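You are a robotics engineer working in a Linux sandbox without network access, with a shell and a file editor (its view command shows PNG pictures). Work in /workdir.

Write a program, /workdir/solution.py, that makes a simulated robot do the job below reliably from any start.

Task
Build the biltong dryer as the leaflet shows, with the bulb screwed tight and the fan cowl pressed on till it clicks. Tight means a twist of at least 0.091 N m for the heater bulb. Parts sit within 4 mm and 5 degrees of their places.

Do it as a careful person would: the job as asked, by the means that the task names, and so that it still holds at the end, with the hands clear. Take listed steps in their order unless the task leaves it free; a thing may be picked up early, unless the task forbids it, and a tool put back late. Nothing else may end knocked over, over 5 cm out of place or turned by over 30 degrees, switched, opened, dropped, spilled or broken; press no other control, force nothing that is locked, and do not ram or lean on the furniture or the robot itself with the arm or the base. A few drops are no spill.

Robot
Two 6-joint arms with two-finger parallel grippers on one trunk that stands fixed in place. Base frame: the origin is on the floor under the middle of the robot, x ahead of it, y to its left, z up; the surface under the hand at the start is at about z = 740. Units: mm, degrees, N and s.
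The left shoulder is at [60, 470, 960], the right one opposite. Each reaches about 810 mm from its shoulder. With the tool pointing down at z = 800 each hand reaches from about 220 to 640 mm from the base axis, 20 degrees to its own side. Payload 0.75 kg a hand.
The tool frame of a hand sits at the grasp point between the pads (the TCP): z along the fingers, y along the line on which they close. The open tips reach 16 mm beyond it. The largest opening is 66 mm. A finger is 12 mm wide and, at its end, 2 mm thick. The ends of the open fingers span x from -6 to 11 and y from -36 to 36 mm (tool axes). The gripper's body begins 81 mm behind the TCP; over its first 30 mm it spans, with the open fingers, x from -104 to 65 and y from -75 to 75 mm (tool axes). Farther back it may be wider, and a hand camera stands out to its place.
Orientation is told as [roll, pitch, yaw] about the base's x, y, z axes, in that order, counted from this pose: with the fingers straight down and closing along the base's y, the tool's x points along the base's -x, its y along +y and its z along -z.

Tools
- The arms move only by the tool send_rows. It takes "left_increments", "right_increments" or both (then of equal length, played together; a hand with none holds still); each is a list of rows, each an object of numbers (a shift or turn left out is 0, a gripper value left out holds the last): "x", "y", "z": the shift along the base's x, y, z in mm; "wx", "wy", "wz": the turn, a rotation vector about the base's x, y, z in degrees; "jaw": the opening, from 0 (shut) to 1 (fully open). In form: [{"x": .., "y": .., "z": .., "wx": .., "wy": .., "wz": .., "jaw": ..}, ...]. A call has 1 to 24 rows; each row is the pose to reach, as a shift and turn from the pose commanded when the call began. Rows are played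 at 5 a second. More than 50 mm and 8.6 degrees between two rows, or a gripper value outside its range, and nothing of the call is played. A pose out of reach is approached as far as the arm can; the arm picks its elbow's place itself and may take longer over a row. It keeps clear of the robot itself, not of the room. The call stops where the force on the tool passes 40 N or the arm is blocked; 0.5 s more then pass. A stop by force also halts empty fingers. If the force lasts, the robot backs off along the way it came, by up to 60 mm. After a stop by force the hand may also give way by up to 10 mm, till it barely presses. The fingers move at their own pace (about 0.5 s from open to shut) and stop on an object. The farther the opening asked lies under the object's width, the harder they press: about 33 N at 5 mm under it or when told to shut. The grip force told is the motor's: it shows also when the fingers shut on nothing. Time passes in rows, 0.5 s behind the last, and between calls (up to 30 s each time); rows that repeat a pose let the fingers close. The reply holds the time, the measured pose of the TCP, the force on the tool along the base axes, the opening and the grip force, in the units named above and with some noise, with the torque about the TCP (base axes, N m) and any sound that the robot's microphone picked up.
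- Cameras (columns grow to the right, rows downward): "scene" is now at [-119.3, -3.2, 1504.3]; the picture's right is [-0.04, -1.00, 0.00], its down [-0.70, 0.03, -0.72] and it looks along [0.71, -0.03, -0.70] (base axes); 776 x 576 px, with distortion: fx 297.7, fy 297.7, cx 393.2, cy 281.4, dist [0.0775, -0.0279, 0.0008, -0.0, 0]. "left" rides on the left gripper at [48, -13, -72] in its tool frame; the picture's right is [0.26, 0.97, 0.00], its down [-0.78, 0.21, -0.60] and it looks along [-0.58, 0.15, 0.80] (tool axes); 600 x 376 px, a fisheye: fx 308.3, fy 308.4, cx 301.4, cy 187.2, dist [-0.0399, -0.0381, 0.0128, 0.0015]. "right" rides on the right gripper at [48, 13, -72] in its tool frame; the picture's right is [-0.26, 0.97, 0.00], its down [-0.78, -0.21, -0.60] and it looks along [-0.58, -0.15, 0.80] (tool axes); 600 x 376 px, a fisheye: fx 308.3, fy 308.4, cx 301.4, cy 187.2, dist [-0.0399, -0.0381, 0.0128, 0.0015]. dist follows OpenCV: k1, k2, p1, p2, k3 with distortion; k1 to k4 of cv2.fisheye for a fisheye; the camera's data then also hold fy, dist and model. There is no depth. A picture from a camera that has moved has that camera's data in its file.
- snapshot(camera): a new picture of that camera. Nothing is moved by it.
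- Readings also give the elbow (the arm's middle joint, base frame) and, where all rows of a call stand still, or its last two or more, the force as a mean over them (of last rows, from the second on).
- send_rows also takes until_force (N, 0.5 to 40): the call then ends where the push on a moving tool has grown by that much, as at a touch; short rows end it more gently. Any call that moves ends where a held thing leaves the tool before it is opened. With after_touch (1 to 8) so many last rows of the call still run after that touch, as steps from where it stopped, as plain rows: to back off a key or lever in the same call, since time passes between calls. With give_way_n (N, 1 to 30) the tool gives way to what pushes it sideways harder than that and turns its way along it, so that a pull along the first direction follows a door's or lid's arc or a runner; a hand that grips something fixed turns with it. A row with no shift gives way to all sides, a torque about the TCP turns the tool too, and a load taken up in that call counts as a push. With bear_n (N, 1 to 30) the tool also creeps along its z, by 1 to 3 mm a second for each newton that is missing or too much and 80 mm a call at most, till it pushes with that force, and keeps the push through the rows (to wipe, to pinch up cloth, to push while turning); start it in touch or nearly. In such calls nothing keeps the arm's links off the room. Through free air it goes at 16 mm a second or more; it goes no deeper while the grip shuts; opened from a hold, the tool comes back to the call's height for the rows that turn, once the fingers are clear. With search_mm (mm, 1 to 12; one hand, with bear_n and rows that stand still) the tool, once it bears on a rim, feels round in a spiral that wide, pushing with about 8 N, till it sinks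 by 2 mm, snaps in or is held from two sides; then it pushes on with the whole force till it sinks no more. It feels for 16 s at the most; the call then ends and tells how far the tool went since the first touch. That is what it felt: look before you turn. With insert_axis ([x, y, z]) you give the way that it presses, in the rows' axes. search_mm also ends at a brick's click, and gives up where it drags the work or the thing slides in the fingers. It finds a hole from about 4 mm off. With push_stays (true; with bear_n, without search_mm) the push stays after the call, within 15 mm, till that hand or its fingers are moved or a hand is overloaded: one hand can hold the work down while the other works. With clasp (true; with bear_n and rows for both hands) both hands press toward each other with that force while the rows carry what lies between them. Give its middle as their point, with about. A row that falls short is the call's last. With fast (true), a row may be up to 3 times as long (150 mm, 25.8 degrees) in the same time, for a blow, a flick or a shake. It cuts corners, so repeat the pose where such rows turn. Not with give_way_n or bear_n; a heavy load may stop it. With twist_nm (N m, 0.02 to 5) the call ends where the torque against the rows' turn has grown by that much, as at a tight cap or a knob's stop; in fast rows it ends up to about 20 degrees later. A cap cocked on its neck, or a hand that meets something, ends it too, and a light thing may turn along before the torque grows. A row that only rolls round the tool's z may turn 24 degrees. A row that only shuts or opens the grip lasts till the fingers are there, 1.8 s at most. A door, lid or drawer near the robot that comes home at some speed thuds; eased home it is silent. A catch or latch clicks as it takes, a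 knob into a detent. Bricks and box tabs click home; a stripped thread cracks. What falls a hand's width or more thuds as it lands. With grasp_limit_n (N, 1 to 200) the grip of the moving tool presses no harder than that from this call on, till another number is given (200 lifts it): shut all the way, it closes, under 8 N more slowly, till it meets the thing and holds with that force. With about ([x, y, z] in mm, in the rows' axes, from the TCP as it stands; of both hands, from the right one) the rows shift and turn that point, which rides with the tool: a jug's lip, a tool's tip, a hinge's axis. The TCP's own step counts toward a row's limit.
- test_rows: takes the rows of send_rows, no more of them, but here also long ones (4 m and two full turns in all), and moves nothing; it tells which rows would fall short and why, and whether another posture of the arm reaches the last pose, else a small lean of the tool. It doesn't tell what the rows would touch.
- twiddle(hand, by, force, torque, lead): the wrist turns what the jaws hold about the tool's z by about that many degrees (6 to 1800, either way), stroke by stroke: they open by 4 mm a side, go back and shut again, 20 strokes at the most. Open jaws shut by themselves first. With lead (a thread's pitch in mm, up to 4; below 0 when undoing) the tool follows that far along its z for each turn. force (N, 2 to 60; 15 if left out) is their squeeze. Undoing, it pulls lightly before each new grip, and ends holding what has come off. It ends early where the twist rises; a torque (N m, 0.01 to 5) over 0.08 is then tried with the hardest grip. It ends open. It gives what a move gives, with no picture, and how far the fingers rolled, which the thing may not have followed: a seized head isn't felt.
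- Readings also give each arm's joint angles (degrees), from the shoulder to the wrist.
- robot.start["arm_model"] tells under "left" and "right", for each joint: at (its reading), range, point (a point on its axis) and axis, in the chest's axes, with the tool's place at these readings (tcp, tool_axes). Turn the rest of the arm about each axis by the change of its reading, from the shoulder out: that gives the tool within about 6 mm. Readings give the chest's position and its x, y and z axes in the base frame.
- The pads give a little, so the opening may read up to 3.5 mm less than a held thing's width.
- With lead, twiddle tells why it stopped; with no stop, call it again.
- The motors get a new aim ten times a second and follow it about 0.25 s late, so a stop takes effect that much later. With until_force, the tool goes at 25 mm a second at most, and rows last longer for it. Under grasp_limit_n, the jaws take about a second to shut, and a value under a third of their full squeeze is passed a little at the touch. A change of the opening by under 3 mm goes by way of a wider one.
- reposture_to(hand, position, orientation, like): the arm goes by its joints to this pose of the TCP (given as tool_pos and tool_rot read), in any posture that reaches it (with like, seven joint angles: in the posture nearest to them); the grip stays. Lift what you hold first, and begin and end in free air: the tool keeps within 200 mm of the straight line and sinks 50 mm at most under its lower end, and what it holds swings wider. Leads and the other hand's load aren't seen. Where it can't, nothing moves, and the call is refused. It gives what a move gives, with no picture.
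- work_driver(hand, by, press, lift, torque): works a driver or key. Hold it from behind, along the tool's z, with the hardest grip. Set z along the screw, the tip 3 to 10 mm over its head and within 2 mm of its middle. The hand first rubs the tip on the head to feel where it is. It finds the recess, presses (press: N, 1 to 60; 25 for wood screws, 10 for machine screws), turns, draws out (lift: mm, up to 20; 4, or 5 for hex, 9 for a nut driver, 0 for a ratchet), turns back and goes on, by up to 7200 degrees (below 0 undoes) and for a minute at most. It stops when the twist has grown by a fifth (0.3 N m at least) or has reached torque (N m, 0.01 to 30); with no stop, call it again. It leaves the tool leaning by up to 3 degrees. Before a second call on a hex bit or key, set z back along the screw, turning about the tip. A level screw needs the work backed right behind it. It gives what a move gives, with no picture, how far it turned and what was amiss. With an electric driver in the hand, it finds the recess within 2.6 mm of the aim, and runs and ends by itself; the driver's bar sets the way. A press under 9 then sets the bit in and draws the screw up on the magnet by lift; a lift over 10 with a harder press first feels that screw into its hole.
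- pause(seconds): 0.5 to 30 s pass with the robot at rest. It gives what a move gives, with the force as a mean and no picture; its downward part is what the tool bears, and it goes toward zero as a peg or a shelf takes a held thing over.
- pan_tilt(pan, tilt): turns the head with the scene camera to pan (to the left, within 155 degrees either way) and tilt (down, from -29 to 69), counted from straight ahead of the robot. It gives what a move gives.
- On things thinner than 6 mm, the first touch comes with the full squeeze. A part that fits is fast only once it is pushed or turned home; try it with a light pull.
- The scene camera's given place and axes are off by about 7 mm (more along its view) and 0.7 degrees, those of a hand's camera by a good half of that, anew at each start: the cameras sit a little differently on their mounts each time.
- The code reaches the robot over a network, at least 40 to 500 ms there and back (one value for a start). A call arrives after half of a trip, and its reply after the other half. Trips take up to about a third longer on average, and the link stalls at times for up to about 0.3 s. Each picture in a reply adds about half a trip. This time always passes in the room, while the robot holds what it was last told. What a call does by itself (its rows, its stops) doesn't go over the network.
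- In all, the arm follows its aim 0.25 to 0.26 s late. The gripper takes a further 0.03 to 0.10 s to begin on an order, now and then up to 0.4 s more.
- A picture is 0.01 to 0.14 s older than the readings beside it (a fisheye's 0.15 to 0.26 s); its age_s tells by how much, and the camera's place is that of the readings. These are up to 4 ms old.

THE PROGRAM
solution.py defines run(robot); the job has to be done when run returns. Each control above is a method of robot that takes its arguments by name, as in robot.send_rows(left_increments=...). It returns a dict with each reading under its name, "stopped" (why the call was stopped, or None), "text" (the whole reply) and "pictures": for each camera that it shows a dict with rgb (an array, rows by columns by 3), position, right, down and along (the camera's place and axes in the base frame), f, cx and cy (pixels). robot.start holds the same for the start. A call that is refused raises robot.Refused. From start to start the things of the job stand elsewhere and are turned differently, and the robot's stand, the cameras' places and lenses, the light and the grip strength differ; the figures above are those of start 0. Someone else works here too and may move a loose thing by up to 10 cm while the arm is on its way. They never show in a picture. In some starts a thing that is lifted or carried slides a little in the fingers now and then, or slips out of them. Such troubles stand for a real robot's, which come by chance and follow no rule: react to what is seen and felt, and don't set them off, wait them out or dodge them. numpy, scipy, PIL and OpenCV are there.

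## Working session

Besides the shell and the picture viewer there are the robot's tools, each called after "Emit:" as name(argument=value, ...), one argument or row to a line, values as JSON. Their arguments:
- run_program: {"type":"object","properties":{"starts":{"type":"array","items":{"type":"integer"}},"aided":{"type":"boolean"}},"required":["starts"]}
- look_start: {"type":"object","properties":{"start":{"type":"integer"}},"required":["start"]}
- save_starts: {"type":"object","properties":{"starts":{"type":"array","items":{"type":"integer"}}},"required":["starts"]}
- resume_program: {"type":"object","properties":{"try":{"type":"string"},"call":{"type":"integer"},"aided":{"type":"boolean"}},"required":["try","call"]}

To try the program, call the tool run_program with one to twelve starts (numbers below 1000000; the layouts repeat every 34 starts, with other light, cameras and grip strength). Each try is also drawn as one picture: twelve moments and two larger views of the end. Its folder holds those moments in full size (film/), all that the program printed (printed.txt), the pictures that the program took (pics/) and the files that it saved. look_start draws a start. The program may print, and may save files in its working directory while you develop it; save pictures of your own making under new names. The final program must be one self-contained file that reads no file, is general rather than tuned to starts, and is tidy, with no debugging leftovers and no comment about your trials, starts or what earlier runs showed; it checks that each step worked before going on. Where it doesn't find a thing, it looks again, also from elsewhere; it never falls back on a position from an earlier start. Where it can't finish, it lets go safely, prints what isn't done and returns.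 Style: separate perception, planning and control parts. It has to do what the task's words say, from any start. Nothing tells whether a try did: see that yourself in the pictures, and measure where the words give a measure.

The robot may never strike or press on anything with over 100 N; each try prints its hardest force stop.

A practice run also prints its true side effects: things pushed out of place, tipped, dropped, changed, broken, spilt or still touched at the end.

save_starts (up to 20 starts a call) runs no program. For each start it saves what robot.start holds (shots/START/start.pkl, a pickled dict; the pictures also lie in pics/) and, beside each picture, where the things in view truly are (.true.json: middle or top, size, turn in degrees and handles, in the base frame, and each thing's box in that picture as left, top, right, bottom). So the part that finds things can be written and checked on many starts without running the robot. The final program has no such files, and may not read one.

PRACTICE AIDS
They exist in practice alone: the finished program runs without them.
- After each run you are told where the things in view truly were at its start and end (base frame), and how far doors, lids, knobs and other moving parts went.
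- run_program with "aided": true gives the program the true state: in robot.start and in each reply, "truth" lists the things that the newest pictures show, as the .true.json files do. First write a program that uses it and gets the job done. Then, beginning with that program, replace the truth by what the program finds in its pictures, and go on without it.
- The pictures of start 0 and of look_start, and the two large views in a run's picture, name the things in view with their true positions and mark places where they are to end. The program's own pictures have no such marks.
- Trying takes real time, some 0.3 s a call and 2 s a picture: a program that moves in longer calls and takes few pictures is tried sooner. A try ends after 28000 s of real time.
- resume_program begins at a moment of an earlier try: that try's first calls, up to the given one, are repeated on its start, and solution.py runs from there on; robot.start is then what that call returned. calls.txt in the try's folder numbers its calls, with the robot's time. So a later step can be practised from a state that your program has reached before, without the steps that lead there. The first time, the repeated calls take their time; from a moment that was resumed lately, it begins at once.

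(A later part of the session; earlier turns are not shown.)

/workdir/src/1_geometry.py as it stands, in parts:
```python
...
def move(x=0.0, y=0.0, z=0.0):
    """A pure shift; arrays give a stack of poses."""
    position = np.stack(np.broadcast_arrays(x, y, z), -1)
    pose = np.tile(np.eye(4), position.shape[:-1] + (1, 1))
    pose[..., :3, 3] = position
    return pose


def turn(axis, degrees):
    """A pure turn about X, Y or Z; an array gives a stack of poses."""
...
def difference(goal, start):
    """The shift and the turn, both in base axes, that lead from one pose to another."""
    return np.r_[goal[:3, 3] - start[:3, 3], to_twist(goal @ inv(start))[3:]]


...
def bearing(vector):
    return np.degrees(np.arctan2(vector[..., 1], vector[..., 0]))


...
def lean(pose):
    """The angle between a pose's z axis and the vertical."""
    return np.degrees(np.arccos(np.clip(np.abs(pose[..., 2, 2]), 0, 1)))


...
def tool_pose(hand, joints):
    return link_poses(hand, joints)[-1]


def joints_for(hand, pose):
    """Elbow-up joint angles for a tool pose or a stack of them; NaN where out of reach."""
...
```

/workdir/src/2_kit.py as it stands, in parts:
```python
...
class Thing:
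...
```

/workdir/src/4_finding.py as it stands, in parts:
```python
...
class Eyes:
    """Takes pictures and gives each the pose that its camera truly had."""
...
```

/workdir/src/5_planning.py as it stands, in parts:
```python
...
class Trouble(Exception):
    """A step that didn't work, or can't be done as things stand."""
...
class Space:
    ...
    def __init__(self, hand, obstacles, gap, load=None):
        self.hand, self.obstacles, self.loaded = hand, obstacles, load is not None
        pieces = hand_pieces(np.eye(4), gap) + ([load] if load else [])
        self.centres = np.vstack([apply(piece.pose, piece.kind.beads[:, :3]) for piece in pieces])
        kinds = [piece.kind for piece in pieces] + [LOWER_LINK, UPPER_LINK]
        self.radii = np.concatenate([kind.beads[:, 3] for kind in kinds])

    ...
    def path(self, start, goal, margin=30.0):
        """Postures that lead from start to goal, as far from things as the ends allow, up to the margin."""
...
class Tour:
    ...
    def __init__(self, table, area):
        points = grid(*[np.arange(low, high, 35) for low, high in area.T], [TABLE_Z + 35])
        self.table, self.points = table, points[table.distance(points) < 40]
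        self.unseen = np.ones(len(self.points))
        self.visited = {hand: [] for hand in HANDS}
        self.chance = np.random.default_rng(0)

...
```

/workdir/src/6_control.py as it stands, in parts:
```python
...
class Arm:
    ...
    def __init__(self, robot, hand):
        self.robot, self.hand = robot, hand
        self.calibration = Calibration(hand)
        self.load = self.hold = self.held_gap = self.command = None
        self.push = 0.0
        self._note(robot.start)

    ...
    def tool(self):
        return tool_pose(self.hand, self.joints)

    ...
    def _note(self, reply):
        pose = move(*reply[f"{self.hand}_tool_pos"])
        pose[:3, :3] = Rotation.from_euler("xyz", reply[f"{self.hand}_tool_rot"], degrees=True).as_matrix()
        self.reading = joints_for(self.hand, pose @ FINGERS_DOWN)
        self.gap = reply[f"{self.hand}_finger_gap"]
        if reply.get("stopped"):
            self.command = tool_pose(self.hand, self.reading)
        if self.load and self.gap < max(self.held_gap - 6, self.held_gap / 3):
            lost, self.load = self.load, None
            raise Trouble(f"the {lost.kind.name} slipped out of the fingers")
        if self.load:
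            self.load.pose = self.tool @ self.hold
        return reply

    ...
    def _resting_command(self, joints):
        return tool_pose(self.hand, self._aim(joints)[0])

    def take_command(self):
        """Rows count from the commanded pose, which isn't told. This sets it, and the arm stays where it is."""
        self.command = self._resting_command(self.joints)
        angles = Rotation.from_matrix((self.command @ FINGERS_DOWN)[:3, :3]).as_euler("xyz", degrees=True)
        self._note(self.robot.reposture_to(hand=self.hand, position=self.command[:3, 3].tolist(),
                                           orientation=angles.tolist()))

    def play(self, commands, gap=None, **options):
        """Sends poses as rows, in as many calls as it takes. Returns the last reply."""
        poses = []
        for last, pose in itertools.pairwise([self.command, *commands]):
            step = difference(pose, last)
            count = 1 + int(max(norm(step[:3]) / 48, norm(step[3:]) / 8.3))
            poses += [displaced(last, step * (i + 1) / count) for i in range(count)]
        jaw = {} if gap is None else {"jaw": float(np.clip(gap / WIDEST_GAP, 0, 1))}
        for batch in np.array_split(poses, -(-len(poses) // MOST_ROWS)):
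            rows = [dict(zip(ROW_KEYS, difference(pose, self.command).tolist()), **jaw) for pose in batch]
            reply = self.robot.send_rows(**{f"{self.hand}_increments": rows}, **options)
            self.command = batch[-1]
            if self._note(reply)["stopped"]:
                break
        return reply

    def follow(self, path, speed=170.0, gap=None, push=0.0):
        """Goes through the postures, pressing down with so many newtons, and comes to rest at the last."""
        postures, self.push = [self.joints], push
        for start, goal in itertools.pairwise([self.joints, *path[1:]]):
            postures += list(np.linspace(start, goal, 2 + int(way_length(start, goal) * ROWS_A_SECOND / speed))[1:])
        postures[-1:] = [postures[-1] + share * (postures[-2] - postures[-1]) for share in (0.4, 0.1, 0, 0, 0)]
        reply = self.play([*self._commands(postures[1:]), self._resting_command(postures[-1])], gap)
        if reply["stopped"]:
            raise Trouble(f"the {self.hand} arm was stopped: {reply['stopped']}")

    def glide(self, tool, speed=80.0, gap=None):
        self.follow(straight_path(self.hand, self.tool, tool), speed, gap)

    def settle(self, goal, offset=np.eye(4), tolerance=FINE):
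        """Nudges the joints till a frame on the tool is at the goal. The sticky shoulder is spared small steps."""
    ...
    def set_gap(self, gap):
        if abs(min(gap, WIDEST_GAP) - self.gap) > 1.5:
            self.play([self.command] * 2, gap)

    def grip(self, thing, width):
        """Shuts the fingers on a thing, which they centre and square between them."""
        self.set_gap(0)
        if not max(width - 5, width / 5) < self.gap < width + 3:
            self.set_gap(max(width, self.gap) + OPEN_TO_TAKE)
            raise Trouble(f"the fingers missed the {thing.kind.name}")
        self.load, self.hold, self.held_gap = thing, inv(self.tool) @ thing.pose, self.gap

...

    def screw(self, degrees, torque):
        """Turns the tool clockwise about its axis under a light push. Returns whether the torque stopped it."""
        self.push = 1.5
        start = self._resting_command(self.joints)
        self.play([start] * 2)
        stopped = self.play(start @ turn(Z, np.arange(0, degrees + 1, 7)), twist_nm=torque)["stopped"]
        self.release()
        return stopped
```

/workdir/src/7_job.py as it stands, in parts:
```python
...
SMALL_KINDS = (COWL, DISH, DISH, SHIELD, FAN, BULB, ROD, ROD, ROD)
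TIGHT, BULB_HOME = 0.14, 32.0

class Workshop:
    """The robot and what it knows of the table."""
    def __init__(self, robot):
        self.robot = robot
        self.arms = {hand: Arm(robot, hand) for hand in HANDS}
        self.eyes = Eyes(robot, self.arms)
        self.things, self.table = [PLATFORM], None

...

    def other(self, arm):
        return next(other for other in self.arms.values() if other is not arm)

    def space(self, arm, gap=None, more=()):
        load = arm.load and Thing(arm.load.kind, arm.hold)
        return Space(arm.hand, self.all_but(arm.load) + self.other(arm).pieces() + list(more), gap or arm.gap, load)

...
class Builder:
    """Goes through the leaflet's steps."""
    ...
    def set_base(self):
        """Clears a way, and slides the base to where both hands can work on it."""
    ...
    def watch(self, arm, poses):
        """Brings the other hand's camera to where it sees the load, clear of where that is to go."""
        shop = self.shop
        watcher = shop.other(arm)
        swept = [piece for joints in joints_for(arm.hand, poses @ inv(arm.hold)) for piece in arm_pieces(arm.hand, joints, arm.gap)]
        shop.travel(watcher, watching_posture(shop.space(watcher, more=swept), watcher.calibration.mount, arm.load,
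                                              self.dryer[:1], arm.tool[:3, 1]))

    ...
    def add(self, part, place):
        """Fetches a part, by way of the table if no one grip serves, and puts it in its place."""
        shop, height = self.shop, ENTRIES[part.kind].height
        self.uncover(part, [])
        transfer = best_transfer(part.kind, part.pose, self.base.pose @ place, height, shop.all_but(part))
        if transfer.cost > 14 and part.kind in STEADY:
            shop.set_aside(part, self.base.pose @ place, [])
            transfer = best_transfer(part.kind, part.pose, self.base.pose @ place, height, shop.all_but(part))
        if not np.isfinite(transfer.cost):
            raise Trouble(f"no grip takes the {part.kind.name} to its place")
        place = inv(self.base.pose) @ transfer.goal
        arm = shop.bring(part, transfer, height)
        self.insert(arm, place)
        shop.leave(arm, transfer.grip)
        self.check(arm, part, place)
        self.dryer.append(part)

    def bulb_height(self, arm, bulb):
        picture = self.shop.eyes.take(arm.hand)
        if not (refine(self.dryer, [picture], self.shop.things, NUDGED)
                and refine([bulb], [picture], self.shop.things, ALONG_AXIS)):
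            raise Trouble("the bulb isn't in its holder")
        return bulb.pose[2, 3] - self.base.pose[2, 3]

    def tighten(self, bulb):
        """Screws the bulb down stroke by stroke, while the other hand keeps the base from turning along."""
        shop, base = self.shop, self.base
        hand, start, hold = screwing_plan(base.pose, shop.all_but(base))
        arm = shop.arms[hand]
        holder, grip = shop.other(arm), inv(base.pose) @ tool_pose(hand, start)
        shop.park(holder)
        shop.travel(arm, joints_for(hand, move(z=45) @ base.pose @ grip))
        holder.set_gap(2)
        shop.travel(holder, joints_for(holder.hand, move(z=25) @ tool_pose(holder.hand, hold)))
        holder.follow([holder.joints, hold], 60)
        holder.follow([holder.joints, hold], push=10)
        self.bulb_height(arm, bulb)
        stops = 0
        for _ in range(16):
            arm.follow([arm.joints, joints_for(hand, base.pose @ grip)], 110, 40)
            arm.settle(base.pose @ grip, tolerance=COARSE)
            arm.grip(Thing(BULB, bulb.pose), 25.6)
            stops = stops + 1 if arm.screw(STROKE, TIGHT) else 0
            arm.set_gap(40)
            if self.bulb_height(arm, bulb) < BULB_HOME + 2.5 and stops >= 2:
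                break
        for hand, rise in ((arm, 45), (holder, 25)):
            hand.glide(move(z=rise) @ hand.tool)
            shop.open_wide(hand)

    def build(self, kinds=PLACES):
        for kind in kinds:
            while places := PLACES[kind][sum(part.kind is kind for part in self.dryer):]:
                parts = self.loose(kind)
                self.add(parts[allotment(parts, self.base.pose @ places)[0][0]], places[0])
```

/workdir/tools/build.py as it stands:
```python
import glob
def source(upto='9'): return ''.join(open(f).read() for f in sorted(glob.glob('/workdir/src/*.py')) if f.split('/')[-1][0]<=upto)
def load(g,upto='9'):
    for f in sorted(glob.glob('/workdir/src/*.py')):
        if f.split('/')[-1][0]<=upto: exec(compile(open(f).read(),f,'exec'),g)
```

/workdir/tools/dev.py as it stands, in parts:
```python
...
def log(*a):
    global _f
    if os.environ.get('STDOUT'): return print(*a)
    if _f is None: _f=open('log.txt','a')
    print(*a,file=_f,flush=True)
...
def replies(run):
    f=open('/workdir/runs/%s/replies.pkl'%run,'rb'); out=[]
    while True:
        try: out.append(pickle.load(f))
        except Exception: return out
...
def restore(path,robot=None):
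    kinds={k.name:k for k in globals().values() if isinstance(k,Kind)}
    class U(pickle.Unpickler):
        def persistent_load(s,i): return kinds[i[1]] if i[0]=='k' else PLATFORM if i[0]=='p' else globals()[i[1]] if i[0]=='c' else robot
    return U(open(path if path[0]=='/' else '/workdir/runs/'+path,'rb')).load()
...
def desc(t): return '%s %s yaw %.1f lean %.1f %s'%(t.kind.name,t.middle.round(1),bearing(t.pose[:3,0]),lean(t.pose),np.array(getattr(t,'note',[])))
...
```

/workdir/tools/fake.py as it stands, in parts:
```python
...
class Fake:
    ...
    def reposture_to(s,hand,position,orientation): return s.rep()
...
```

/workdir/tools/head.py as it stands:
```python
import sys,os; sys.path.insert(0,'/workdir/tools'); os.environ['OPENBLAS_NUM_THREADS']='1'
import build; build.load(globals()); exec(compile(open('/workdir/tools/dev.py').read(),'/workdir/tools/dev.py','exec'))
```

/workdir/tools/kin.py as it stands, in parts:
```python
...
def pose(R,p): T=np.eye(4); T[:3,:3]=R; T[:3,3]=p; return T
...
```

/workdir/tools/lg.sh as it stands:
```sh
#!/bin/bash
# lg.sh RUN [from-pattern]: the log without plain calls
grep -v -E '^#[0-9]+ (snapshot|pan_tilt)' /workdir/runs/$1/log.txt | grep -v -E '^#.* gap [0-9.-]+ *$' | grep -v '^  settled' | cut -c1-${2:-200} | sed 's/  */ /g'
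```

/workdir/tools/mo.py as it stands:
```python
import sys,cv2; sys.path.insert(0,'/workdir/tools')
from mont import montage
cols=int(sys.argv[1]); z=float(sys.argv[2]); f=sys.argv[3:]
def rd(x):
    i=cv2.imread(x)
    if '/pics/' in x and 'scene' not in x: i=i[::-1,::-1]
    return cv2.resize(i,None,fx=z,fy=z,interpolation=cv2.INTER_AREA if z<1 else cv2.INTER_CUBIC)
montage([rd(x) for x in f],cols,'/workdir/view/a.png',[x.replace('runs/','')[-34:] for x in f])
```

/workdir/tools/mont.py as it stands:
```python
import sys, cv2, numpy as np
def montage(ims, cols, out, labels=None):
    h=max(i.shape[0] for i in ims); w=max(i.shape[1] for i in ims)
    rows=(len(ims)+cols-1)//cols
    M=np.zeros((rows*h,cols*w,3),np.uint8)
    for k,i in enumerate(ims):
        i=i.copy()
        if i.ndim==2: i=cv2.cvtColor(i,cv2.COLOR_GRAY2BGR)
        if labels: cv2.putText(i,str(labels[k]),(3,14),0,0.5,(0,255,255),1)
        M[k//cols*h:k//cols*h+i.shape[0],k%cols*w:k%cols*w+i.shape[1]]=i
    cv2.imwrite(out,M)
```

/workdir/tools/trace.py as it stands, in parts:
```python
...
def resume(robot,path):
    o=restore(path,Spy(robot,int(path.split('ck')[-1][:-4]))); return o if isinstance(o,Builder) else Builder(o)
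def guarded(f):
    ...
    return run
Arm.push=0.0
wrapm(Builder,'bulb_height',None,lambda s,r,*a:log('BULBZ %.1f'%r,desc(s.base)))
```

```bash
cd /workdir; tail -32 runs/032_start4/log.txt | head -22 | cut -c1-220; ls runs/032_start4/o_*; python tools/mo.py 2 0.6 $(ls runs/032_start4/o_* | tail -3) runs/032_start4/film/$(ls runs/032_start4/film | tail -1)
```

```text
#171 send l 2 cpu0.0 t430.9 [372.7, 52.8, 826.0] F [0.9, -1.8, -4.3] gap 39.6   
#172 snapshot cpu0.0 {'camera': 'left'}
  refine base:0.89(162) (-0.1 0.6 0.3 0 -0.1 0.3)
  refine bulb:0.82(80) (0 0 -1.5 0 0 0)
BULBZ 31.1 base [375.9  54.9 765.3] yaw -15.4 lean 0.1 [0.73 0.93]
#173 send l 19 cpu0.1 t435.8 [375.3, 55.2, 832.2] F [-7.6, 10.0, -2.7] gap 39.6   
#174 send l 19 cpu0.0 t440.4 [377.0, 51.3, 842.0] F [-11.6, 16.1, -0.5] gap 39.6   
#175 send l 3 cpu0.0 t441.7 [375.3, 53.2, 835.0] F [-7.5, 11.7, -2.2] gap 39.6   
#176 send l 3 cpu0.0 t443.1 [376.7, 51.5, 843.0] F [-13.1, 17.2, -0.5] gap 39.6   
#177 send l 3 cpu0.0 t444.4 [375.1, 54.5, 834.1] F [2.1, -1.7, -1.7] gap 39.6   
#178 send l 3 cpu0.0 t445.7 [376.0, 52.6, 838.9] F [-8.7, 11.4, -2.9] gap 39.6   
#179 send l 3 cpu0.0 t447.0 [376.6, 52.1, 841.5] F [-2.5, 2.4, 1.7] gap 39.6   
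#180 send l 3 cpu0.0 t448.3 [377.2, 51.4, 845.0] F [-5.7, 7.9, 1.3] gap 39.6   
#181 send l 3 cpu0.0 t449.7 [377.1, 51.2, 846.5] F [-14.9, 19.3, 0.2] gap 39.6   
#182 send l 3 cpu0.0 t451.0 [377.5, 50.7, 846.5] F [-14.7, 19.1, -0.4] gap 39.6   
  settled [ -5.5   6.3 -24.6  -4.6  -1.8  -1.2]
#183 send l 2 cpu0.0 t452.3 [377.7, 50.2, 846.5] F [-8.9, 10.7, 0.9] gap 0.0   
#184 send l 2 cpu0.0 t454.0 [377.4, 50.8, 845.1] F [9.0, -11.7, 0.8] gap 39.1   
TROUBLE the fingers missed the bulb
Traceback (most recent call last):
  File "<string>", line 39, in run
  File "solution.py", line 4, in run
runs/032_start4/o_0115_refine.jpg
runs/032_start4/o_0123_refine.jpg
runs/032_start4/o_0134_refine.jpg
runs/032_start4/o_0144_refine.jpg
runs/032_start4/o_0153_refine.jpg
runs/032_start4/o_0162_refine.jpg
runs/032_start4/o_0172_refine.jpg
```

View /workdir/view/a.png

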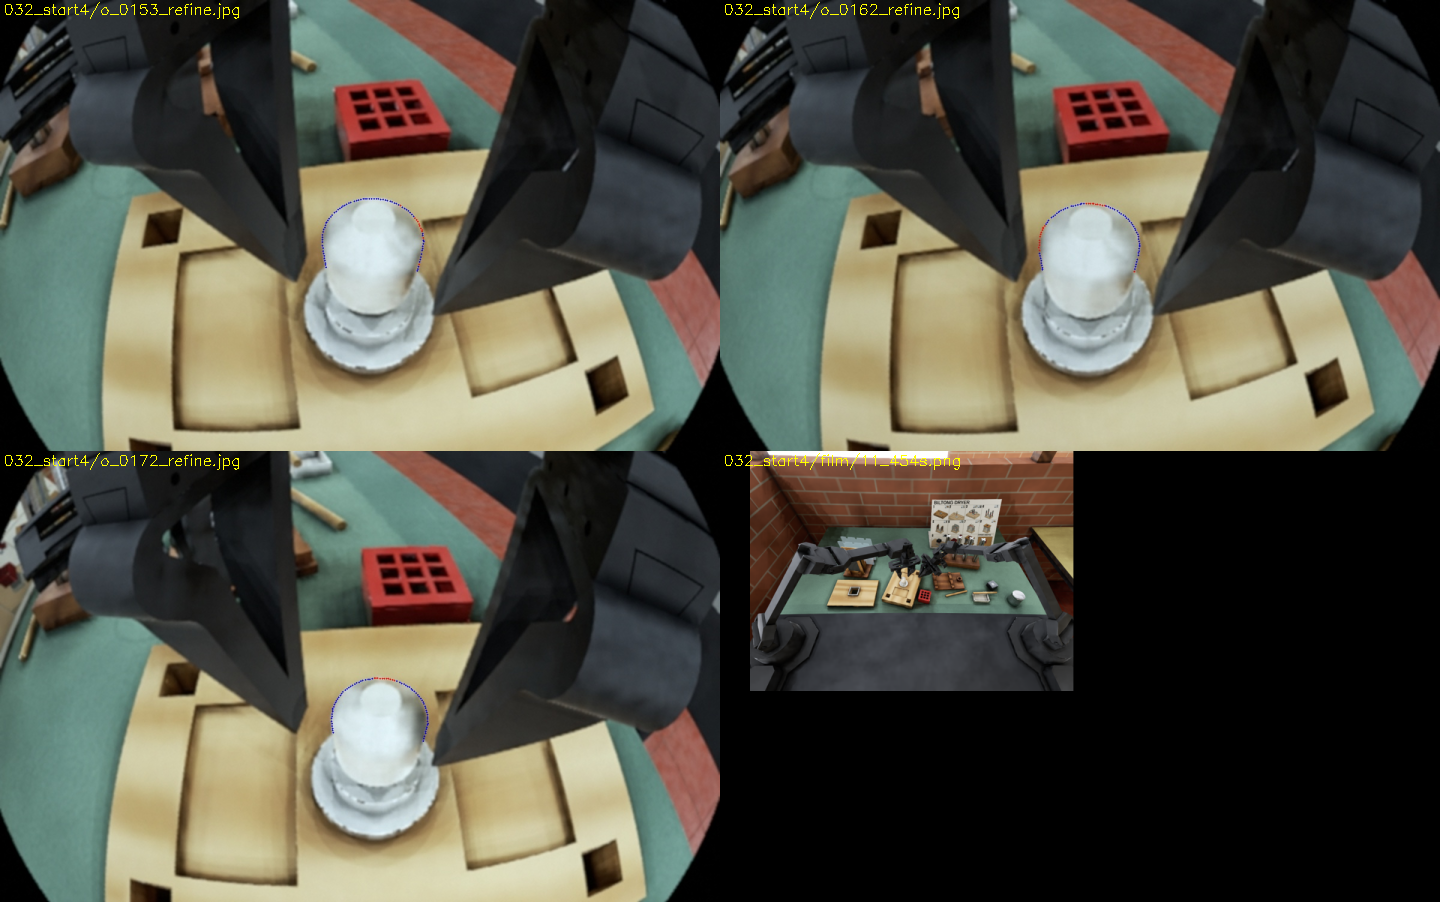

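```bash
cd /workdir; cat > solution.py <<'E'
exec(open('/workdir/tools/head.py').read()); exec(open('/workdir/tools/trace.py').read())
@guarded
def run(robot):
    b=resume(robot,'028_start4/ck105.pkl'); shop=b.shop; arm=shop.arms['left']; w=shop.arms['right']; shop.robot.n=168
    arm._note(robot.start); w._note(robot.start)
    def off(a,t): log('OFF',t,difference(a._resting_command(a.joints),a.command).round(1), 'sag',difference(a._resting_command(a.joints),tool_pose(a.hand,a.reading)).round(1))
    arm.command=arm._resting_command(arm.joints)
    arm.set_gap(40); off(arm,'opened')
    T=arm.tool; arm.glide(move(z=30)@T); off(arm,'up'); arm.glide(T); off(arm,'down')
    arm.take_command(); off(arm,'taken')
    arm.glide(move(z=30)@T); off(arm,'up'); arm.glide(T); off(arm,'down')
    for k in range(2):
        S=T@turn(Z,-150); arm.follow([arm.joints,joints_for('left',S)],110); arm.settle(S,tolerance=COARSE)
        arm.set_gap(0); r=arm.play(arm.command@turn(Z,np.arange(0,100,5)),twist_nm=.14); log(r['left_joint angles'],r['left_ft_torque'],difference(arm.tool,S))
        arm.command=arm._resting_command(arm.joints); arm.set_gap(40); arm.take_command(); off(arm,'taken')
    w.take_command(); T=move(z=30)@w.tool; w.glide(T); off(w,'holder')
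E
```

```text
(no output)
```

Emit:
resume_program(
  try="032_start4",
  call=168,
  aided=true,
)

```text
start 4: the program ran to its end; ended at 468 s after 19 calls; force stops 0; side effects: none; picture: runs/033_start4/film.png
truly, at the start (base frame, mm): dryer base middle [541.0, 18.0, 765.0], turned 4.0 degrees; corner post middle [569.0, -189.0, 845.0], turned -99.0 degrees; corner post middle [559.0, -249.0, 845.0], turned -99.0 degrees; corner post middle [550.0, -308.0, 845.0], turned -99.0 degrees; corner post middle [540.0, -367.0, 845.0], turned -99.0 degrees; notched pane middle [535.0, 323.0, 837.0], turned -96.0 degrees; mesh panel middle [456.0, 332.0, 837.0], turned -96.0 degrees; notched pane middle [575.0, 319.0, 837.0], turned -96.0 degrees; mesh panel middle [495.0, 327.0, 837.0], turned -96.0 degrees; hanging rod middle [328.0, -230.0, 745.0], turned -75.0 degrees; hanging rod middle [641.0, -200.0, 745.0], turned 94.0 degrees; hanging rod middle [324.0, -373.0, 763.0], turned 92.0 degrees; bulb shield middle [289.0, -510.0, 773.0], turned 177.0 degrees; drip dish middle [320.0, 88.0, 749.0], turned -66.0 degrees; drip dish middle [302.0, -349.0, 749.0], turned -3.0 degrees; dryer lid middle [330.0, 311.0, 754.0], turned -91.0 degrees
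truly, at the end (base frame, mm): dryer base middle [369.0, 53.0, 765.0], turned -34.0 degrees; corner post middle [569.0, -189.0, 845.0], turned -99.0 degrees; corner post middle [559.0, -249.0, 845.0], turned -99.0 degrees; corner post middle [550.0, -308.0, 845.0], turned -99.0 degrees; corner post middle [540.0, -367.0, 845.0], turned -99.0 degrees; notched pane middle [535.0, 323.0, 837.0], turned -96.0 degrees; mesh panel middle [456.0, 332.0, 837.0], turned -96.0 degrees; notched pane middle [575.0, 319.0, 837.0], turned -96.0 degrees; mesh panel middle [495.0, 327.0, 837.0], turned -96.0 degrees; hanging rod middle [328.0, -230.0, 745.0], turned -75.0 degrees; hanging rod middle [641.0, -200.0, 745.0], turned 94.0 degrees; hanging rod middle [324.0, -373.0, 763.0], turned 92.0 degrees; bulb shield middle [289.0, -510.0, 773.0], turned 177.0 degrees; drip dish middle [302.0, -349.0, 749.0], turned -3.0 degrees; dryer lid middle [330.0, 311.0, 754.0], turned -91.0 degrees; dryer fan middle [377.0, -430.0, 752.0], turned -155.0 degrees
```

```bash
cd /workdir; cut -c1-170 runs/033_start4/log.txt | sed 's/  */ /g'
```

```text
#169 send l 2 cpu0.0 t429.0 [371.0, 56.2, 821.9] F [-3.5, 5.3, -0.2] gap 39.8 
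OFF opened [ 0.4 0.2 0.1 0.1 -0.2 0. ] sag [ 4. -5.3 16.7 -1.7 -1.3 0. ]
#170 send l 9 cpu0.0 t431.6 [370.3, 56.6, 848.2] F [9.8, -11.6, 0.4] gap 39.8 
OFF up [-0.6 0.3 -3.7 0.1 0.2 0.7] sag [ 3.5 -4.7 16.7 -1.7 -1.3 0. ]
#171 send l 9 cpu0.0 t434.3 [369.3, 58.6, 817.0] F [1.6, -1.1, -1.7] gap 39.8 
OFF down [-1.6 2.3 -5. 0.7 0.5 0.7] sag [ 4.1 -5.4 16.5 -1.7 -1.3 0. ]
#172 repo l 0 cpu0.0 t435.3 [369.5, 58.3, 817.1] F [-5.0, 6.6, -3.3] gap 39.8 
OFF taken [ 0.2 -0.3 0.1 -0.1 -0.1 0. ] sag [ 4.1 -5.4 16.6 -1.7 -1.3 0. ]
#173 send l 10 cpu0.0 t438.0 [372.6, 54.0, 854.6] F [9.7, -12.1, 0.9] gap 39.8 
OFF up [ 1.6 -2.1 2.9 -0.3 -0.3 -0.1] sag [ 3.4 -4.5 16.9 -1.7 -1.3 0. ]
#174 send l 10 cpu0.0 t440.7 [371.5, 55.3, 823.4] F [-7.7, 10.7, -3.4] gap 39.8 
OFF down [ 0.5 -0.9 1.6 -0. 0. 0.1] sag [ 4. -5.3 16.8 -1.7 -1.3 0. ]
#175 send l 20 cpu0.0 t445.5 [371.3, 56.7, 821.4] F [-1.9, 2.3, -2.6] gap 39.8 
#176 send l 20 cpu0.0 t450.3 [371.2, 56.4, 822.0] F [-1.7, 3.7, -1.4] gap 39.8 
 settled [-0.2 -0.2 -0.1 -0.1 0.1 0. ]
#177 send l 2 cpu0.0 t451.6 [371.2, 56.6, 822.2] F [-10.7, 14.6, 0.1] gap 23.6 
#178 send l 20 cpu0.0 t453.9 [370.8, 55.6, 822.0] F [-3.5, 5.4, -0.5] gap 23.6 {'twist_nm': 0.14} stopped in row 5 (left hand): the torque grew by the amount asked; CM 
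[52.9, 42.2, 0.0, 71.5, 0.7, 67.0, 61.3] [-0.24, 0.13, -0.16] [ -0.2 -0.6 0.1 0.02 -0.11 -14.8 ]
#179 send l 2 cpu0.0 t455.6 [371.1, 55.7, 822.0] F [-3.5, 5.4, 0.2] gap 39.6 
#180 repo l 0 cpu0.0 t456.6 [371.2, 55.4, 823.1] F [-7.7, 11.6, -1.6] gap 39.6 
OFF taken [ 0.1 -0.3 1.1 -0. -0. -0. ] sag [ 4. -5.3 16.7 -1.7 -1.3 0. ]
#181 send l 7 cpu0.0 t458.8 [371.0, 56.4, 820.2] F [-0.7, 1.8, -1.6] gap 39.6 
 settled [ 0. -0.2 1.7 0. 0.2 0. ]
#182 send l 2 cpu0.0 t460.1 [370.6, 56.8, 820.5] F [-10.5, 13.5, 1.0] gap 24.0 
#183 send l 20 cpu0.0 t461.5 [370.7, 56.4, 820.4] F [-3.0, 5.5, -0.1] gap 23.7 {'twist_nm': 0.14} stopped in row 4 (left hand): the torque grew by the amount asked; CM 
[52.9, 42.2, 0.0, 71.9, 0.6, 66.6, 71.9] [-0.37, -0.09, -0.18] [-0.3 0.19 -1.5 -0.01 -0.11 -4.1 ]
#184 send l 2 cpu0.0 t463.4 [371.0, 56.5, 820.5] F [-4.3, 5.3, -1.3] gap 39.7 
#185 repo l 0 cpu0.0 t464.3 [371.3, 56.1, 821.5] F [-8.4, 9.6, -3.6] gap 39.7 
OFF taken [ 0.3 -0.4 1. -0. -0. -0. ] sag [ 4. -5.3 16.7 -1.7 -1.3 -0. ]
#186 repo r 0 cpu0.0 t465.3 [419.6, -43.9, 787.5] F [-5.7, -2.6, -1.1] gap 1.3 
#187 send r 9 cpu0.0 t467.8 [419.5, -43.7, 819.0] F [-0.2, -0.8, -1.7] gap 1.3 
OFF holder [-0.1 0.3 1.7 -0. -0.1 0.2] sag [ 4.7 4.5 18.5 1.5 -1.5 -0.1]
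```

```bash
cd /workdir; cat > /tmp/a.py <<'E'
exec(open('/workdir/tools/head.py').read())
for run,n0,idx in (('032_start4',105,[5,6,7,8,9,14,25,53,62,63,64,66]),('033_start4',168,[1,9,10,15,17,18])):
  R=replies(run)
  for i in idx:
    n,kw,r=R[i]
    if 'right_tool_pos' in r: print(n0+i,list(kw)[0][:5],r['right_tool_pos'],r['right_ft_force'],(r['stopped'] or '')[:10])
E
STDOUT=1 python /tmp/a.py
```

```text
110 right [293.3, -439.5, 1074.8] [-0.5, -1.2, -0.2] 
111 right [361.8, -181.5, 916.4] [-11.3, -7.8, 0.5] 
112 right [421.4, -43.6, 813.0] [7.6, 5.5, -1.7] 
113 right [419.5, -44.5, 787.2] [-11.7, -7.4, -0.6] 
114 right [419.7, -44.8, 787.2] [4.8, 1.4, 7.9] 
119 left_ [419.6, -44.7, 787.3] [1.7, 1.7, 9.0] 
130 left_ [419.6, -44.4, 787.3] [0.2, 0.2, 8.8] 
158 left_ [419.6, -44.3, 787.3] [0.6, 1.0, 8.5] 
167 left_ [419.5, -44.3, 787.3] [1.0, 1.8, 7.4] 
168 left_ [419.3, -44.0, 787.2] [-4.0, -3.8, 0.5] stopped in
169 left_ [419.5, -44.1, 787.4] [-4.2, -3.5, 0.9] 
171 left_ [419.6, -43.9, 787.7] [-4.2, -2.4, 0.0] 
169 left_ [419.5, -43.7, 787.4] [-4.3, -3.0, -0.7] 
177 left_ [419.5, -43.9, 787.5] [0.0, -1.2, 0.1] 
178 left_ [419.5, -43.9, 787.5] [-0.7, 0.0, -0.7] stopped in
183 left_ [419.5, -44.0, 787.5] [0.3, 0.7, 0.0] stopped in
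185 hand [419.5, -44.0, 787.5] [0.2, -0.3, -0.3] 
186 hand [419.6, -43.9, 787.5] [-5.7, -2.6, -1.1] 
```

```bash
cd /workdir; cat > tools/ed.py <<'E'
def sub(f,a,b,n=1):
    import glob
    p=glob.glob('/workdir/src/%s_*'%f)[0] if isinstance(f,int) else f; s=open(p).read()
    assert s.count(a)>=1 and (n!=1 or s.count(a)==1),(s.count(a),a)
    open(p,'w').write(s.replace(a,b))
def between(f,a,b,new):
    import glob
    p=glob.glob('/workdir/src/%s_*'%f)[0] if isinstance(f,int) else f; s=open(p).read()
    assert s.count(a)==1,(s.count(a),a)
    i=s.index(a); j=s.index(b,i) if b else len(s)
    open(p,'w').write(s[:i]+new+s[j:])
E
python - <<'E'
exec(open('/workdir/tools/ed.py').read())
sub(6,'''        self.load = self.hold = self.held_gap = self.command = None
        self.push = 0.0
''','''        self.twin = self.load = self.hold = self.held_gap = self.command = None
        self.push, self.in_command = 0.0, False
''')
sub(6,'''        if reply.get("stopped"):
            self.command = tool_pose(self.hand, self.reading)
''','''        if self.twin and reply["stopped"]:
            self.lose_command()
            self.twin.lose_command()
''')
between(6,'    def take_command(','    def play(','''    def lose_command(self):
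        """At the start and after any stop, both arms rest without a push, under commands that aren't told."""
        self.push, self.in_command = 0.0, False
        self.command = self._resting_command(self.joints)

    def take_command(self):
        """Rows count from the commanded pose. This sets it, and the arm stays where it is."""
        angles = Rotation.from_matrix((self.command @ FINGERS_DOWN)[:3, :3]).as_euler("xyz", degrees=True)
        with contextlib.suppress(self.robot.Refused):
            reply = self.robot.reposture_to(hand=self.hand, position=self.command[:3, 3].tolist(), orientation=angles.tolist())
            self.in_command = True
            self._note(reply)

''')
sub(6,'''        postures, self.push = [self.joints], push
''','''        if not self.in_command:
            self.take_command()
        postures, self.push = [self.joints], push
''')
sub(6,'''    def screw(self, degrees, torque):''','''    def screw(self, angles, torque):''')
sub(6,'turn(Z, np.arange(0, degrees + 1, 7))','turn(Z, angles)')
sub(7,'''            arm.take_command()
''','''            arm.lose_command()
''')
sub(7,'''        self.eyes = Eyes(''','''        for arm, twin in itertools.permutations(self.arms.values()):
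            arm.twin = twin
        self.eyes = Eyes(''')
between(7,'    def other(','    def space(','')
sub(7,'self.other(arm)','arm.twin',0); sub(7,'shop.other(arm)','arm.twin',0)
between(7,'        holder.follow([holder.joints, hold], push=10)','        for hand, rise','''        self.bulb_height(arm, bulb)
        stops = 0
        for _ in range(16):
            if not holder.push:
                holder.follow([holder.joints, hold], push=10)
            arm.follow([arm.joints, joints_for(hand, base.pose @ grip)], 110, 40)
            arm.settle(base.pose @ grip, tolerance=COARSE)
            arm.grip(Thing(BULB, bulb.pose), 25.6)
            stops = stops + 1 if arm.screw(np.linspace(0, STROKE / 3 if stops else STROKE, 23), TIGHT) else 0
            arm.set_gap(40)
            if self.bulb_height(arm, bulb) < BULB_HOME + 2.5 and stops >= 2:
                break
''')
sub(7,"0.14, 32.0","0.14, 31.3")
sub('/workdir/tools/trace.py',"; return o if isinstance(o,Builder) else Builder(o)","""; b=o if isinstance(o,Builder) else Builder(o)
    for a,t in itertools.permutations(b.shop.arms.values()): a.twin=t
    return b""")
sub('/workdir/tools/trace.py',"Arm.push=0.0","Arm.push=0.0; Arm.in_command=True")
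E
cat > solution.py <<'E'
exec(open('/workdir/tools/head.py').read()); exec(open('/workdir/tools/trace.py').read())
@guarded
def run(robot):
    b=resume(robot,'028_start4/ck105.pkl'); b.tighten(b.dryer[-1]); b.build([DISH,SHIELD,POST,MESH,PANE])
E
```

```text
(no output)
```

Emit:
resume_program(
  try="028_start4",
  call=105,
  aided=true,
)

```text
start 4: the program ran to its end; ended at 582 s after 138 calls; force stops 0; side effects: bd rod2 is still touched; picture: runs/034_start4/film.png
truly, at the start (base frame, mm): dryer base middle [541.0, 18.0, 765.0], turned 4.0 degrees; corner post middle [569.0, -189.0, 845.0], turned -99.0 degrees; corner post middle [559.0, -249.0, 845.0], turned -99.0 degrees; corner post middle [550.0, -308.0, 845.0], turned -99.0 degrees; corner post middle [540.0, -367.0, 845.0], turned -99.0 degrees; notched pane middle [535.0, 323.0, 837.0], turned -96.0 degrees; mesh panel middle [456.0, 332.0, 837.0], turned -96.0 degrees; notched pane middle [575.0, 319.0, 837.0], turned -96.0 degrees; mesh panel middle [495.0, 327.0, 837.0], turned -96.0 degrees; hanging rod middle [328.0, -230.0, 745.0], turned -75.0 degrees; hanging rod middle [641.0, -200.0, 745.0], turned 94.0 degrees; hanging rod middle [324.0, -373.0, 763.0], turned 92.0 degrees; bulb shield middle [289.0, -510.0, 773.0], turned 177.0 degrees; drip dish middle [320.0, 88.0, 749.0], turned -66.0 degrees; drip dish middle [302.0, -349.0, 749.0], turned -3.0 degrees; dryer lid middle [330.0, 311.0, 754.0], turned -91.0 degrees
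truly, at the end (base frame, mm): dryer base middle [370.0, 53.0, 765.0], turned -16.0 degrees; corner post middle [569.0, -189.0, 845.0], turned -99.0 degrees; corner post middle [559.0, -249.0, 845.0], turned -99.0 degrees; corner post middle [550.0, -308.0, 845.0], turned -99.0 degrees; corner post middle [540.0, -367.0, 845.0], turned -99.0 degrees; notched pane middle [535.0, 323.0, 837.0], turned -96.0 degrees; mesh panel middle [456.0, 332.0, 837.0], turned -96.0 degrees; notched pane middle [575.0, 319.0, 837.0], turned -96.0 degrees; mesh panel middle [495.0, 327.0, 837.0], turned -96.0 degrees; hanging rod middle [328.0, -230.0, 745.0], turned -75.0 degrees; hanging rod middle [641.0, -200.0, 745.0], turned 94.0 degrees; hanging rod middle [325.0, -374.0, 794.0], turned 92.0 degrees; bulb shield middle [289.0, -510.0, 773.0], turned 177.0 degrees; drip dish middle [318.0, 66.0, 777.0], turned -16.0 degrees; drip dish middle [303.0, -349.0, 749.0], turned -3.0 degrees; dryer lid middle [330.0, 311.0, 754.0], turned -91.0 degrees
EXC Trouble('the right arm finds no free way')
```

```bash
cd /workdir; tools/lg.sh 034_start4 150 | grep -v -E '^ (refine|relate)'
```

```text
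BULBZ 38.9 base [373.7 51.9 765.6] yaw -15.0 lean 0.2 [0.73 0.93]
#122 send l 23 cpu0.0 t308.3 [371.4, 55.0, 821.0] F [-2.2, 3.6, -0.3] gap 24.0 {'twist_nm': 0.14} 
BULBZ 38.1 base [375.7 53.4 765.2] yaw -15.5 lean 0.2 [0.73 0.93]
#131 send l 23 cpu0.0 t332.6 [370.3, 53.8, 821.7] F [-2.5, 2.7, 0.2] gap 23.8 {'twist_nm': 0.14} 
BULBZ 36.9 base [375.6 53.2 765.3] yaw -15.5 lean 0.1 [0.73 0.93]
#142 send l 23 cpu0.0 t358.5 [370.7, 55.0, 819.5] F [7.2, -11.4, -0.2] gap 24.1 {'twist_nm': 0.14} 
BULBZ 35.4 base [375.4 53.5 765.2] yaw -15.5 lean 0.1 [0.73 0.93]
#152 send l 23 cpu0.0 t383.4 [371.1, 54.6, 821.5] F [7.7, -10.2, 1.8] gap 23.7 {'twist_nm': 0.14} 
BULBZ 33.9 base [375.5 53.1 765.2] yaw -15.5 lean 0.1 [0.73 0.93]
#162 send l 23 cpu0.0 t407.0 [370.8, 55.0, 819.9] F [1.8, -3.9, -0.3] gap 23.8 {'twist_nm': 0.14} 
BULBZ 32.5 base [375.7 53.9 765.4] yaw -15.6 lean 0.1 [0.73 0.93]
#172 send l 23 cpu0.0 t432.3 [370.7, 54.7, 821.7] F [3.7, -6.4, 0.4] gap 23.6 {'twist_nm': 0.14} 
BULBZ 31.6 base [375.5 53.6 765.3] yaw -15.7 lean 0.1 [0.73 0.93]
#183 send l 23 cpu0.0 t455.2 [371.0, 55.9, 821.5] F [-3.9, 5.6, -0.6] gap 23.7 {'twist_nm': 0.14} stopped in row 8 (left hand): the torque grew by the
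BULBZ 30.8 base [375.4 54. 765.3] yaw -15.7 lean 0.5 [0.73 0.93]
#196 send l 23 cpu0.0 t473.4 [371.5, 55.7, 822.6] F [-3.8, 5.0, 0.7] gap 23.5 {'twist_nm': 0.14} stopped in row 4 (left hand): the torque grew by the 
BULBZ 31.4 base [375. 53.3 765.6] yaw -15.7 lean 0.3 [0.73 0.93]
CHECKPOINT 206 tight
BRING cost 5.3 [323. 68. 768.]
TAKE dish [512. 539.8 749.4] yaw -89.8 lean 0.1 [0.71 0.83] left tilt 0
 SIGHT [-0.8 2.6 26.2 0.5 0.1 -0.2]
 SIGHT [ 0.1 -0.5 8.9 -0.9 0. 0. ]
 CARRIED [-0.9 0.8 2.3 0.2 0.1 0. ] dq [-0. -0.2 -0.1 0. 0.1 -0. ]
INSERTED [-1.1 0.2 2.1 0.2 0.3 -0. ]
CHECK dish [-0.78 0.45 0.9 0.45 0.48 0.18]
CHECKPOINT 233 dish
ASIDE rod [ 329.4 -372.6 761.2] yaw 92.5 lean 1.5 [0.8 0.96]
BRING cost 2.0 [ 630. -500. 740.]
TAKE rod [ 329.4 -372.6 761.2] yaw 92.5 lean 1.5 [0.8 0.96] right tilt 40
TROUBLE the right arm finds no free way
Traceback (most recent call last):
 File "<string>", line 41, in run
 File "solution.py", line 4, in run
 b=resume(robot,'028_start4/ck105.pkl'); b.tighten(b.dryer[-1]); b.build([DISH,SHIELD,POST,MESH,PANE])
 ~~~~~~~^^^^^^^^^^^^^^^^^^^^^^^^^^^^^^
 File "/workdir/src/7_job.py", line 304, in build
 self.add(parts[allotment(parts, self.base.pose @ places)[0][0]], places[0])
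 ~~~~~~~~^^^^^^^^^^^^^^^^^^^^^^^^^^^^^^^^^^^^^^^^^^^^^^^^^^^^^^^^^^^^^^^^^^^
 File "<string>", line 16, in g
 File "/workdir/src/7_job.py", line 252, in add
 self.uncover(part, [])
 ~~~~~~~~~~~~^^^^^^^^^^
 File "/workdir/src/7_job.py", line 173, in uncover
 self.shop.set_aside(other, self.base.pose @ PLACES[other.kind][0], keep_out)
 ~~~~~~~~~~~~~~~~~~~^^^^^^^^^^^^^^^^^^^^^^^^^^^^^^^^^^^^^^^^^^^^^^^^^^^^^^^^^
 File "<string>", line 16, in g
 File "/workdir/src/7_job.py", line 147, in set_aside
 arm = self.bring(thing, transfer, GRIPS[thing.kind].lift)
 File "<string>", line 16, in g
 File "/workdir/src/7_job.py", line 136, in bring
 self.travel(arm, joints_for(arm.hand, move(z=height) @ transfer.goal @ inv(arm.hold)))
 ~~~~~~~~~~~^^^^^^^^^^^^^^^^^^^^^^^^^^^^^^^^^^^^^^^^^^^^^^^^^^^^^^^^^^^^^^^^^^^^^^^^^^^
 File "/workdir/src/7_job.py", line 34, in travel
 arm.follow(self.space(arm).path(arm.joints, joints))
 ~~~~~~~~~~~~~~~~~~~~^^^^^^^^^^^^^^^^^^^^
 File "/workdir/src/5_planning.py", line 118, in path
 raise Trouble(f"the {self.hand} arm finds no free way")
<run_path>.Trouble: the right arm finds no free way
```

```bash
cd /workdir; cat > tools/dry.py <<'E'
# kinematic dry run from survey checkpoints: python tools/dry.py [-v] [-sSEED] starts...
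import os,sys,glob,time; os.environ['STDOUT']='1'
exec(open('/workdir/tools/head.py').read())
V='-v' in sys.argv; SEED=([int(a[2:]) for a in sys.argv if a.startswith('-s')]+[0])[0]; rng=np.random.default_rng(SEED)
Arm.push=0.0; Arm.in_command=True
class R:
    n=0
    class Refused(Exception): pass
    def __getattr__(s,n): return lambda **k: dict(stopped=None,text='click')
def put(a,j,noise=0):
    a.reading=j-a.calibration.offsets+rng.normal(0,noise,6)
    if a.load: a.load.pose=a.tool@a.hold
def follow(a,path,speed=170,gap=None,push=0.0):
    assert np.isfinite(path[-1]).all(); put(a,path[-1],.15); a.push=push
    if gap is not None: a.gap=gap
Arm.follow=follow
Arm.settle=lambda a,goal,offset=np.eye(4),tolerance=None: put(a,joints_for(a.hand,goal@inv(offset)),.05)
def sg(a,g): a.gap=min(g,WIDEST_GAP)
Arm.set_gap=sg
def grip(a,t,w): a.gap=w-1; a.load,a.hold,a.held_gap=t,inv(a.tool)@t.pose,a.gap
Arm.grip=grip; Arm.play=lambda a,*x,**k: dict(stopped='twist_nm' in k,text='click')
Arm.press=lambda *a,**k: True
Eyes.take=lambda s,c: None
refine=lambda *a,**k: True; fit=lambda *a,**k: []; relate=lambda *a,**k:(np.eye(4),1,1)
Builder.bulb_height=lambda s,a,b: 31
Builder.check=lambda s,arm,part,place: setattr(part,'pose',s.base.pose@place)
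EV=[]
_b=Workshop.bring
def bring(s,t,tr,h):
    EV.append('%s%s%.0f'%(t.kind.name.split()[-1][:4] if t.kind is not MESH else 'mesh',tr.grip.hand[0].upper() if tr.goal[2,3]>742 else '>',tr.cost))
    if V: print(EV[-1],desc(t),'tilt %d'%lean(tr.grip.pose),tr.goal[:3,3].round())
    return _b(s,t,tr,h)
Workshop.bring=bring
def _t(self,*a): EV.append('!(%s)'%a[0]); Exception.__init__(self,*a)
Trouble.__init__=_t
def survey_ck(n):
    fs=[f for f in glob.glob('/workdir/runs/*_start*/ck*.pkl') if int(f.split('start')[1].split('/')[0])%34==n and int(f.split('ck')[-1][:-4])<58 and 'survey' in open(os.path.dirname(f)+'/log.txt').read()]
    return sorted(fs,key=lambda f:(f.split('_start')[0],-int(f.split('ck')[-1][:-4])))[-1]
def load(n):
    o=restore(survey_ck(n) if isinstance(n,int) else n,R()); b=o if isinstance(o,Builder) else Builder(o)
    for a,t in itertools.permutations(b.shop.arms.values()): a.twin=t
    return b
if __name__=='__main__':
  for n in [a for a in sys.argv[1:] if a[0]!='-']:
    EV.clear(); t=time.time(); b=load(int(n) if n.isdigit() else n)
    try:
        if n.isdigit(): b.set_base(); EV.append('@%d,%d,%d'%(*b.base.pose[:2,3],bearing(b.base.pose[:3,0])))
        b.build()
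    except Exception as e:
        EV.append('FAILED')
        if V or not isinstance(e,Trouble): traceback.print_exc()
    print(n,'%.0fs'%(time.time()-t),' '.join(EV),flush=True)
E
grep -h CHECKPOINT runs/009_start0/log.txt runs/025_start1/log.txt
python - <<'E'
exec(open('/workdir/tools/ed.py').read())
sub(7,'''        self.dryer.append(part)
''','''        self.dryer.append(part)
        if part.kind is BULB:
            self.tighten(part)
''')
E
python tools/dry.py 034_start4/ck233.pkl; (python tools/dry.py 0 1 2 3 4 5 6 7 & python tools/dry.py 8 9 10 11 12 13 14 15; wait) 2>&1
```

```text
CHECKPOINT 39 
CHECKPOINT 39 
034_start4/ck233.pkl 7s rod>2 !(the right arm finds no free way) FAILED
Traceback (most recent call last):
  File "/workdir/tools/dry.py", line 45, in <module>
    EV.clear(); t=time.time(); b=load(int(n) if n.isdigit() else n)
                                 ~~~~^^^^^^^^^^^^^^^^^^^^^^^^^^^^^^
  File "/workdir/tools/dry.py", line 40, in load
    o=restore(survey_ck(n) if isinstance(n,int) else n,R()); b=o if isinstance(o,Builder) else Builder(o)
              ~~~~~~~~~^^^
  File "/workdir/tools/dry.py", line 38, in survey_ck
    return sorted(fs,key=lambda f:(f.split('_start')[0],-int(f.split('ck')[-1][:-4])))[-1]
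           ~~~~~~~~~~~~~~~~~~~~~~~~~~~~~~~~~~~~~~~~~~~~~~~~~~~~~~~~~~~~~~~~~~~~~~~~~~~^^^^
IndexError: list index out of range
Traceback (most recent call last):
  File "/workdir/tools/dry.py", line 45, in <module>
    EV.clear(); t=time.time(); b=load(int(n) if n.isdigit() else n)
                                 ~~~~^^^^^^^^^^^^^^^^^^^^^^^^^^^^^^
  File "/workdir/tools/dry.py", line 40, in load
    o=restore(survey_ck(n) if isinstance(n,int) else n,R()); b=o if isinstance(o,Builder) else Builder(o)
              ~~~~~~~~~^^^
  File "/workdir/tools/dry.py", line 38, in survey_ck
    return sorted(fs,key=lambda f:(f.split('_start')[0],-int(f.split('ck')[-1][:-4])))[-1]
           ~~~~~~~~~~~~~~~~~~~~~~~~~~~~~~~~~~~~~~~~~~~~~~~~~~~~~~~~~~~~~~~~~~~~~~~~~~~^^^^
IndexError: list index out of range
```

```bash
cd /workdir; python - <<'E'
exec(open('/workdir/tools/ed.py').read())
sub('/workdir/tools/dry.py'," and 'survey' in open(os.path.dirname(f)+'/log.txt').read()]","]")
E
(python tools/dry.py 0 1 2 3 4 5 6 7 & python tools/dry.py 8 9 10 11 12 13 14 15; wait) 2>&1
```

```text
0 24s cowl>0 @405,50,-178 bulbR1 dishL7 dishR6 shieR1 postR6 !(the right arm finds no free way) FAILED
8 33s cowl>0 dish>2 rod>0 @362,54,3 bulbR1 dishR6 dishL6 shieR1 postR0 postR1 !(the right arm finds no free way) FAILED
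1 36s cowl>0 dish>0 rod>0 rod>4 @340,130,179 bulbL2 dishL5 dishL7 shieR2 postL2 !(the left arm finds no free way) FAILED
9 38s cowl>0 dish>0 shie>0 bulb>0 @378,103,82 bulbL0 dishR7 dishL5 shieL0 postR2 !(the right arm finds no free way) FAILED
10 10s @383,65,1 !(the bulb can't be taken anywhere) FAILED
2 29s cowl>0 dish>1 rod>0 rod>1 @358,108,-178 bulbL1 dishL5 dishR6 !(the shield can't be taken anywhere) FAILED
11 23s cowl>0 dish>0 @352,111,-175 bulbL0 dishL5 dishR8 shieR2 postL4 !(the left arm finds no free way) FAILED
3 21s cowl>0 @389,48,-1 bulbR1 rod>1 dishR6 dishR11 shieR1 postR0 !(the right arm finds no free way) FAILED
12 16s cowl>0 dish>1 @392,24,-2 !(the bulb can't be taken anywhere) FAILED
4 17s dish>0 @367,49,-15 bulbR1 !(the right arm finds no free way) FAILED
13 31s cowl>0 dish>0 rod>0 @357,83,177 bulbR1 dishL6 dishR6 shieR1 postR4 !(the right arm finds no free way) FAILED
5 26s cowl>0 rod>1 rod>0 @349,50,175 bulbR1 dishL8 dishR6 shieR1 postR3 !(the right arm finds no free way) FAILED
14 24s cowl>0 @360,20,174 bulbR0 dishR6 dishR6 !(the shield can't be taken anywhere) FAILED
6 24s cowl>0 @363,51,171 bulbR1 rod>2 dishL7 dishR6 shieR1 postR3 !(the right arm finds no free way) FAILED
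7 15s cowl>0 dish>1 bulb>1 @396,75,-179 bulbL1 dish>0 !(no grip takes the dish to its place) FAILED
15 25s cowl>0 @356,106,174 bulbR2 rod>3 dishL7 dishR7 shieR2 postR5 !(the right arm finds no free way) FAILED
```

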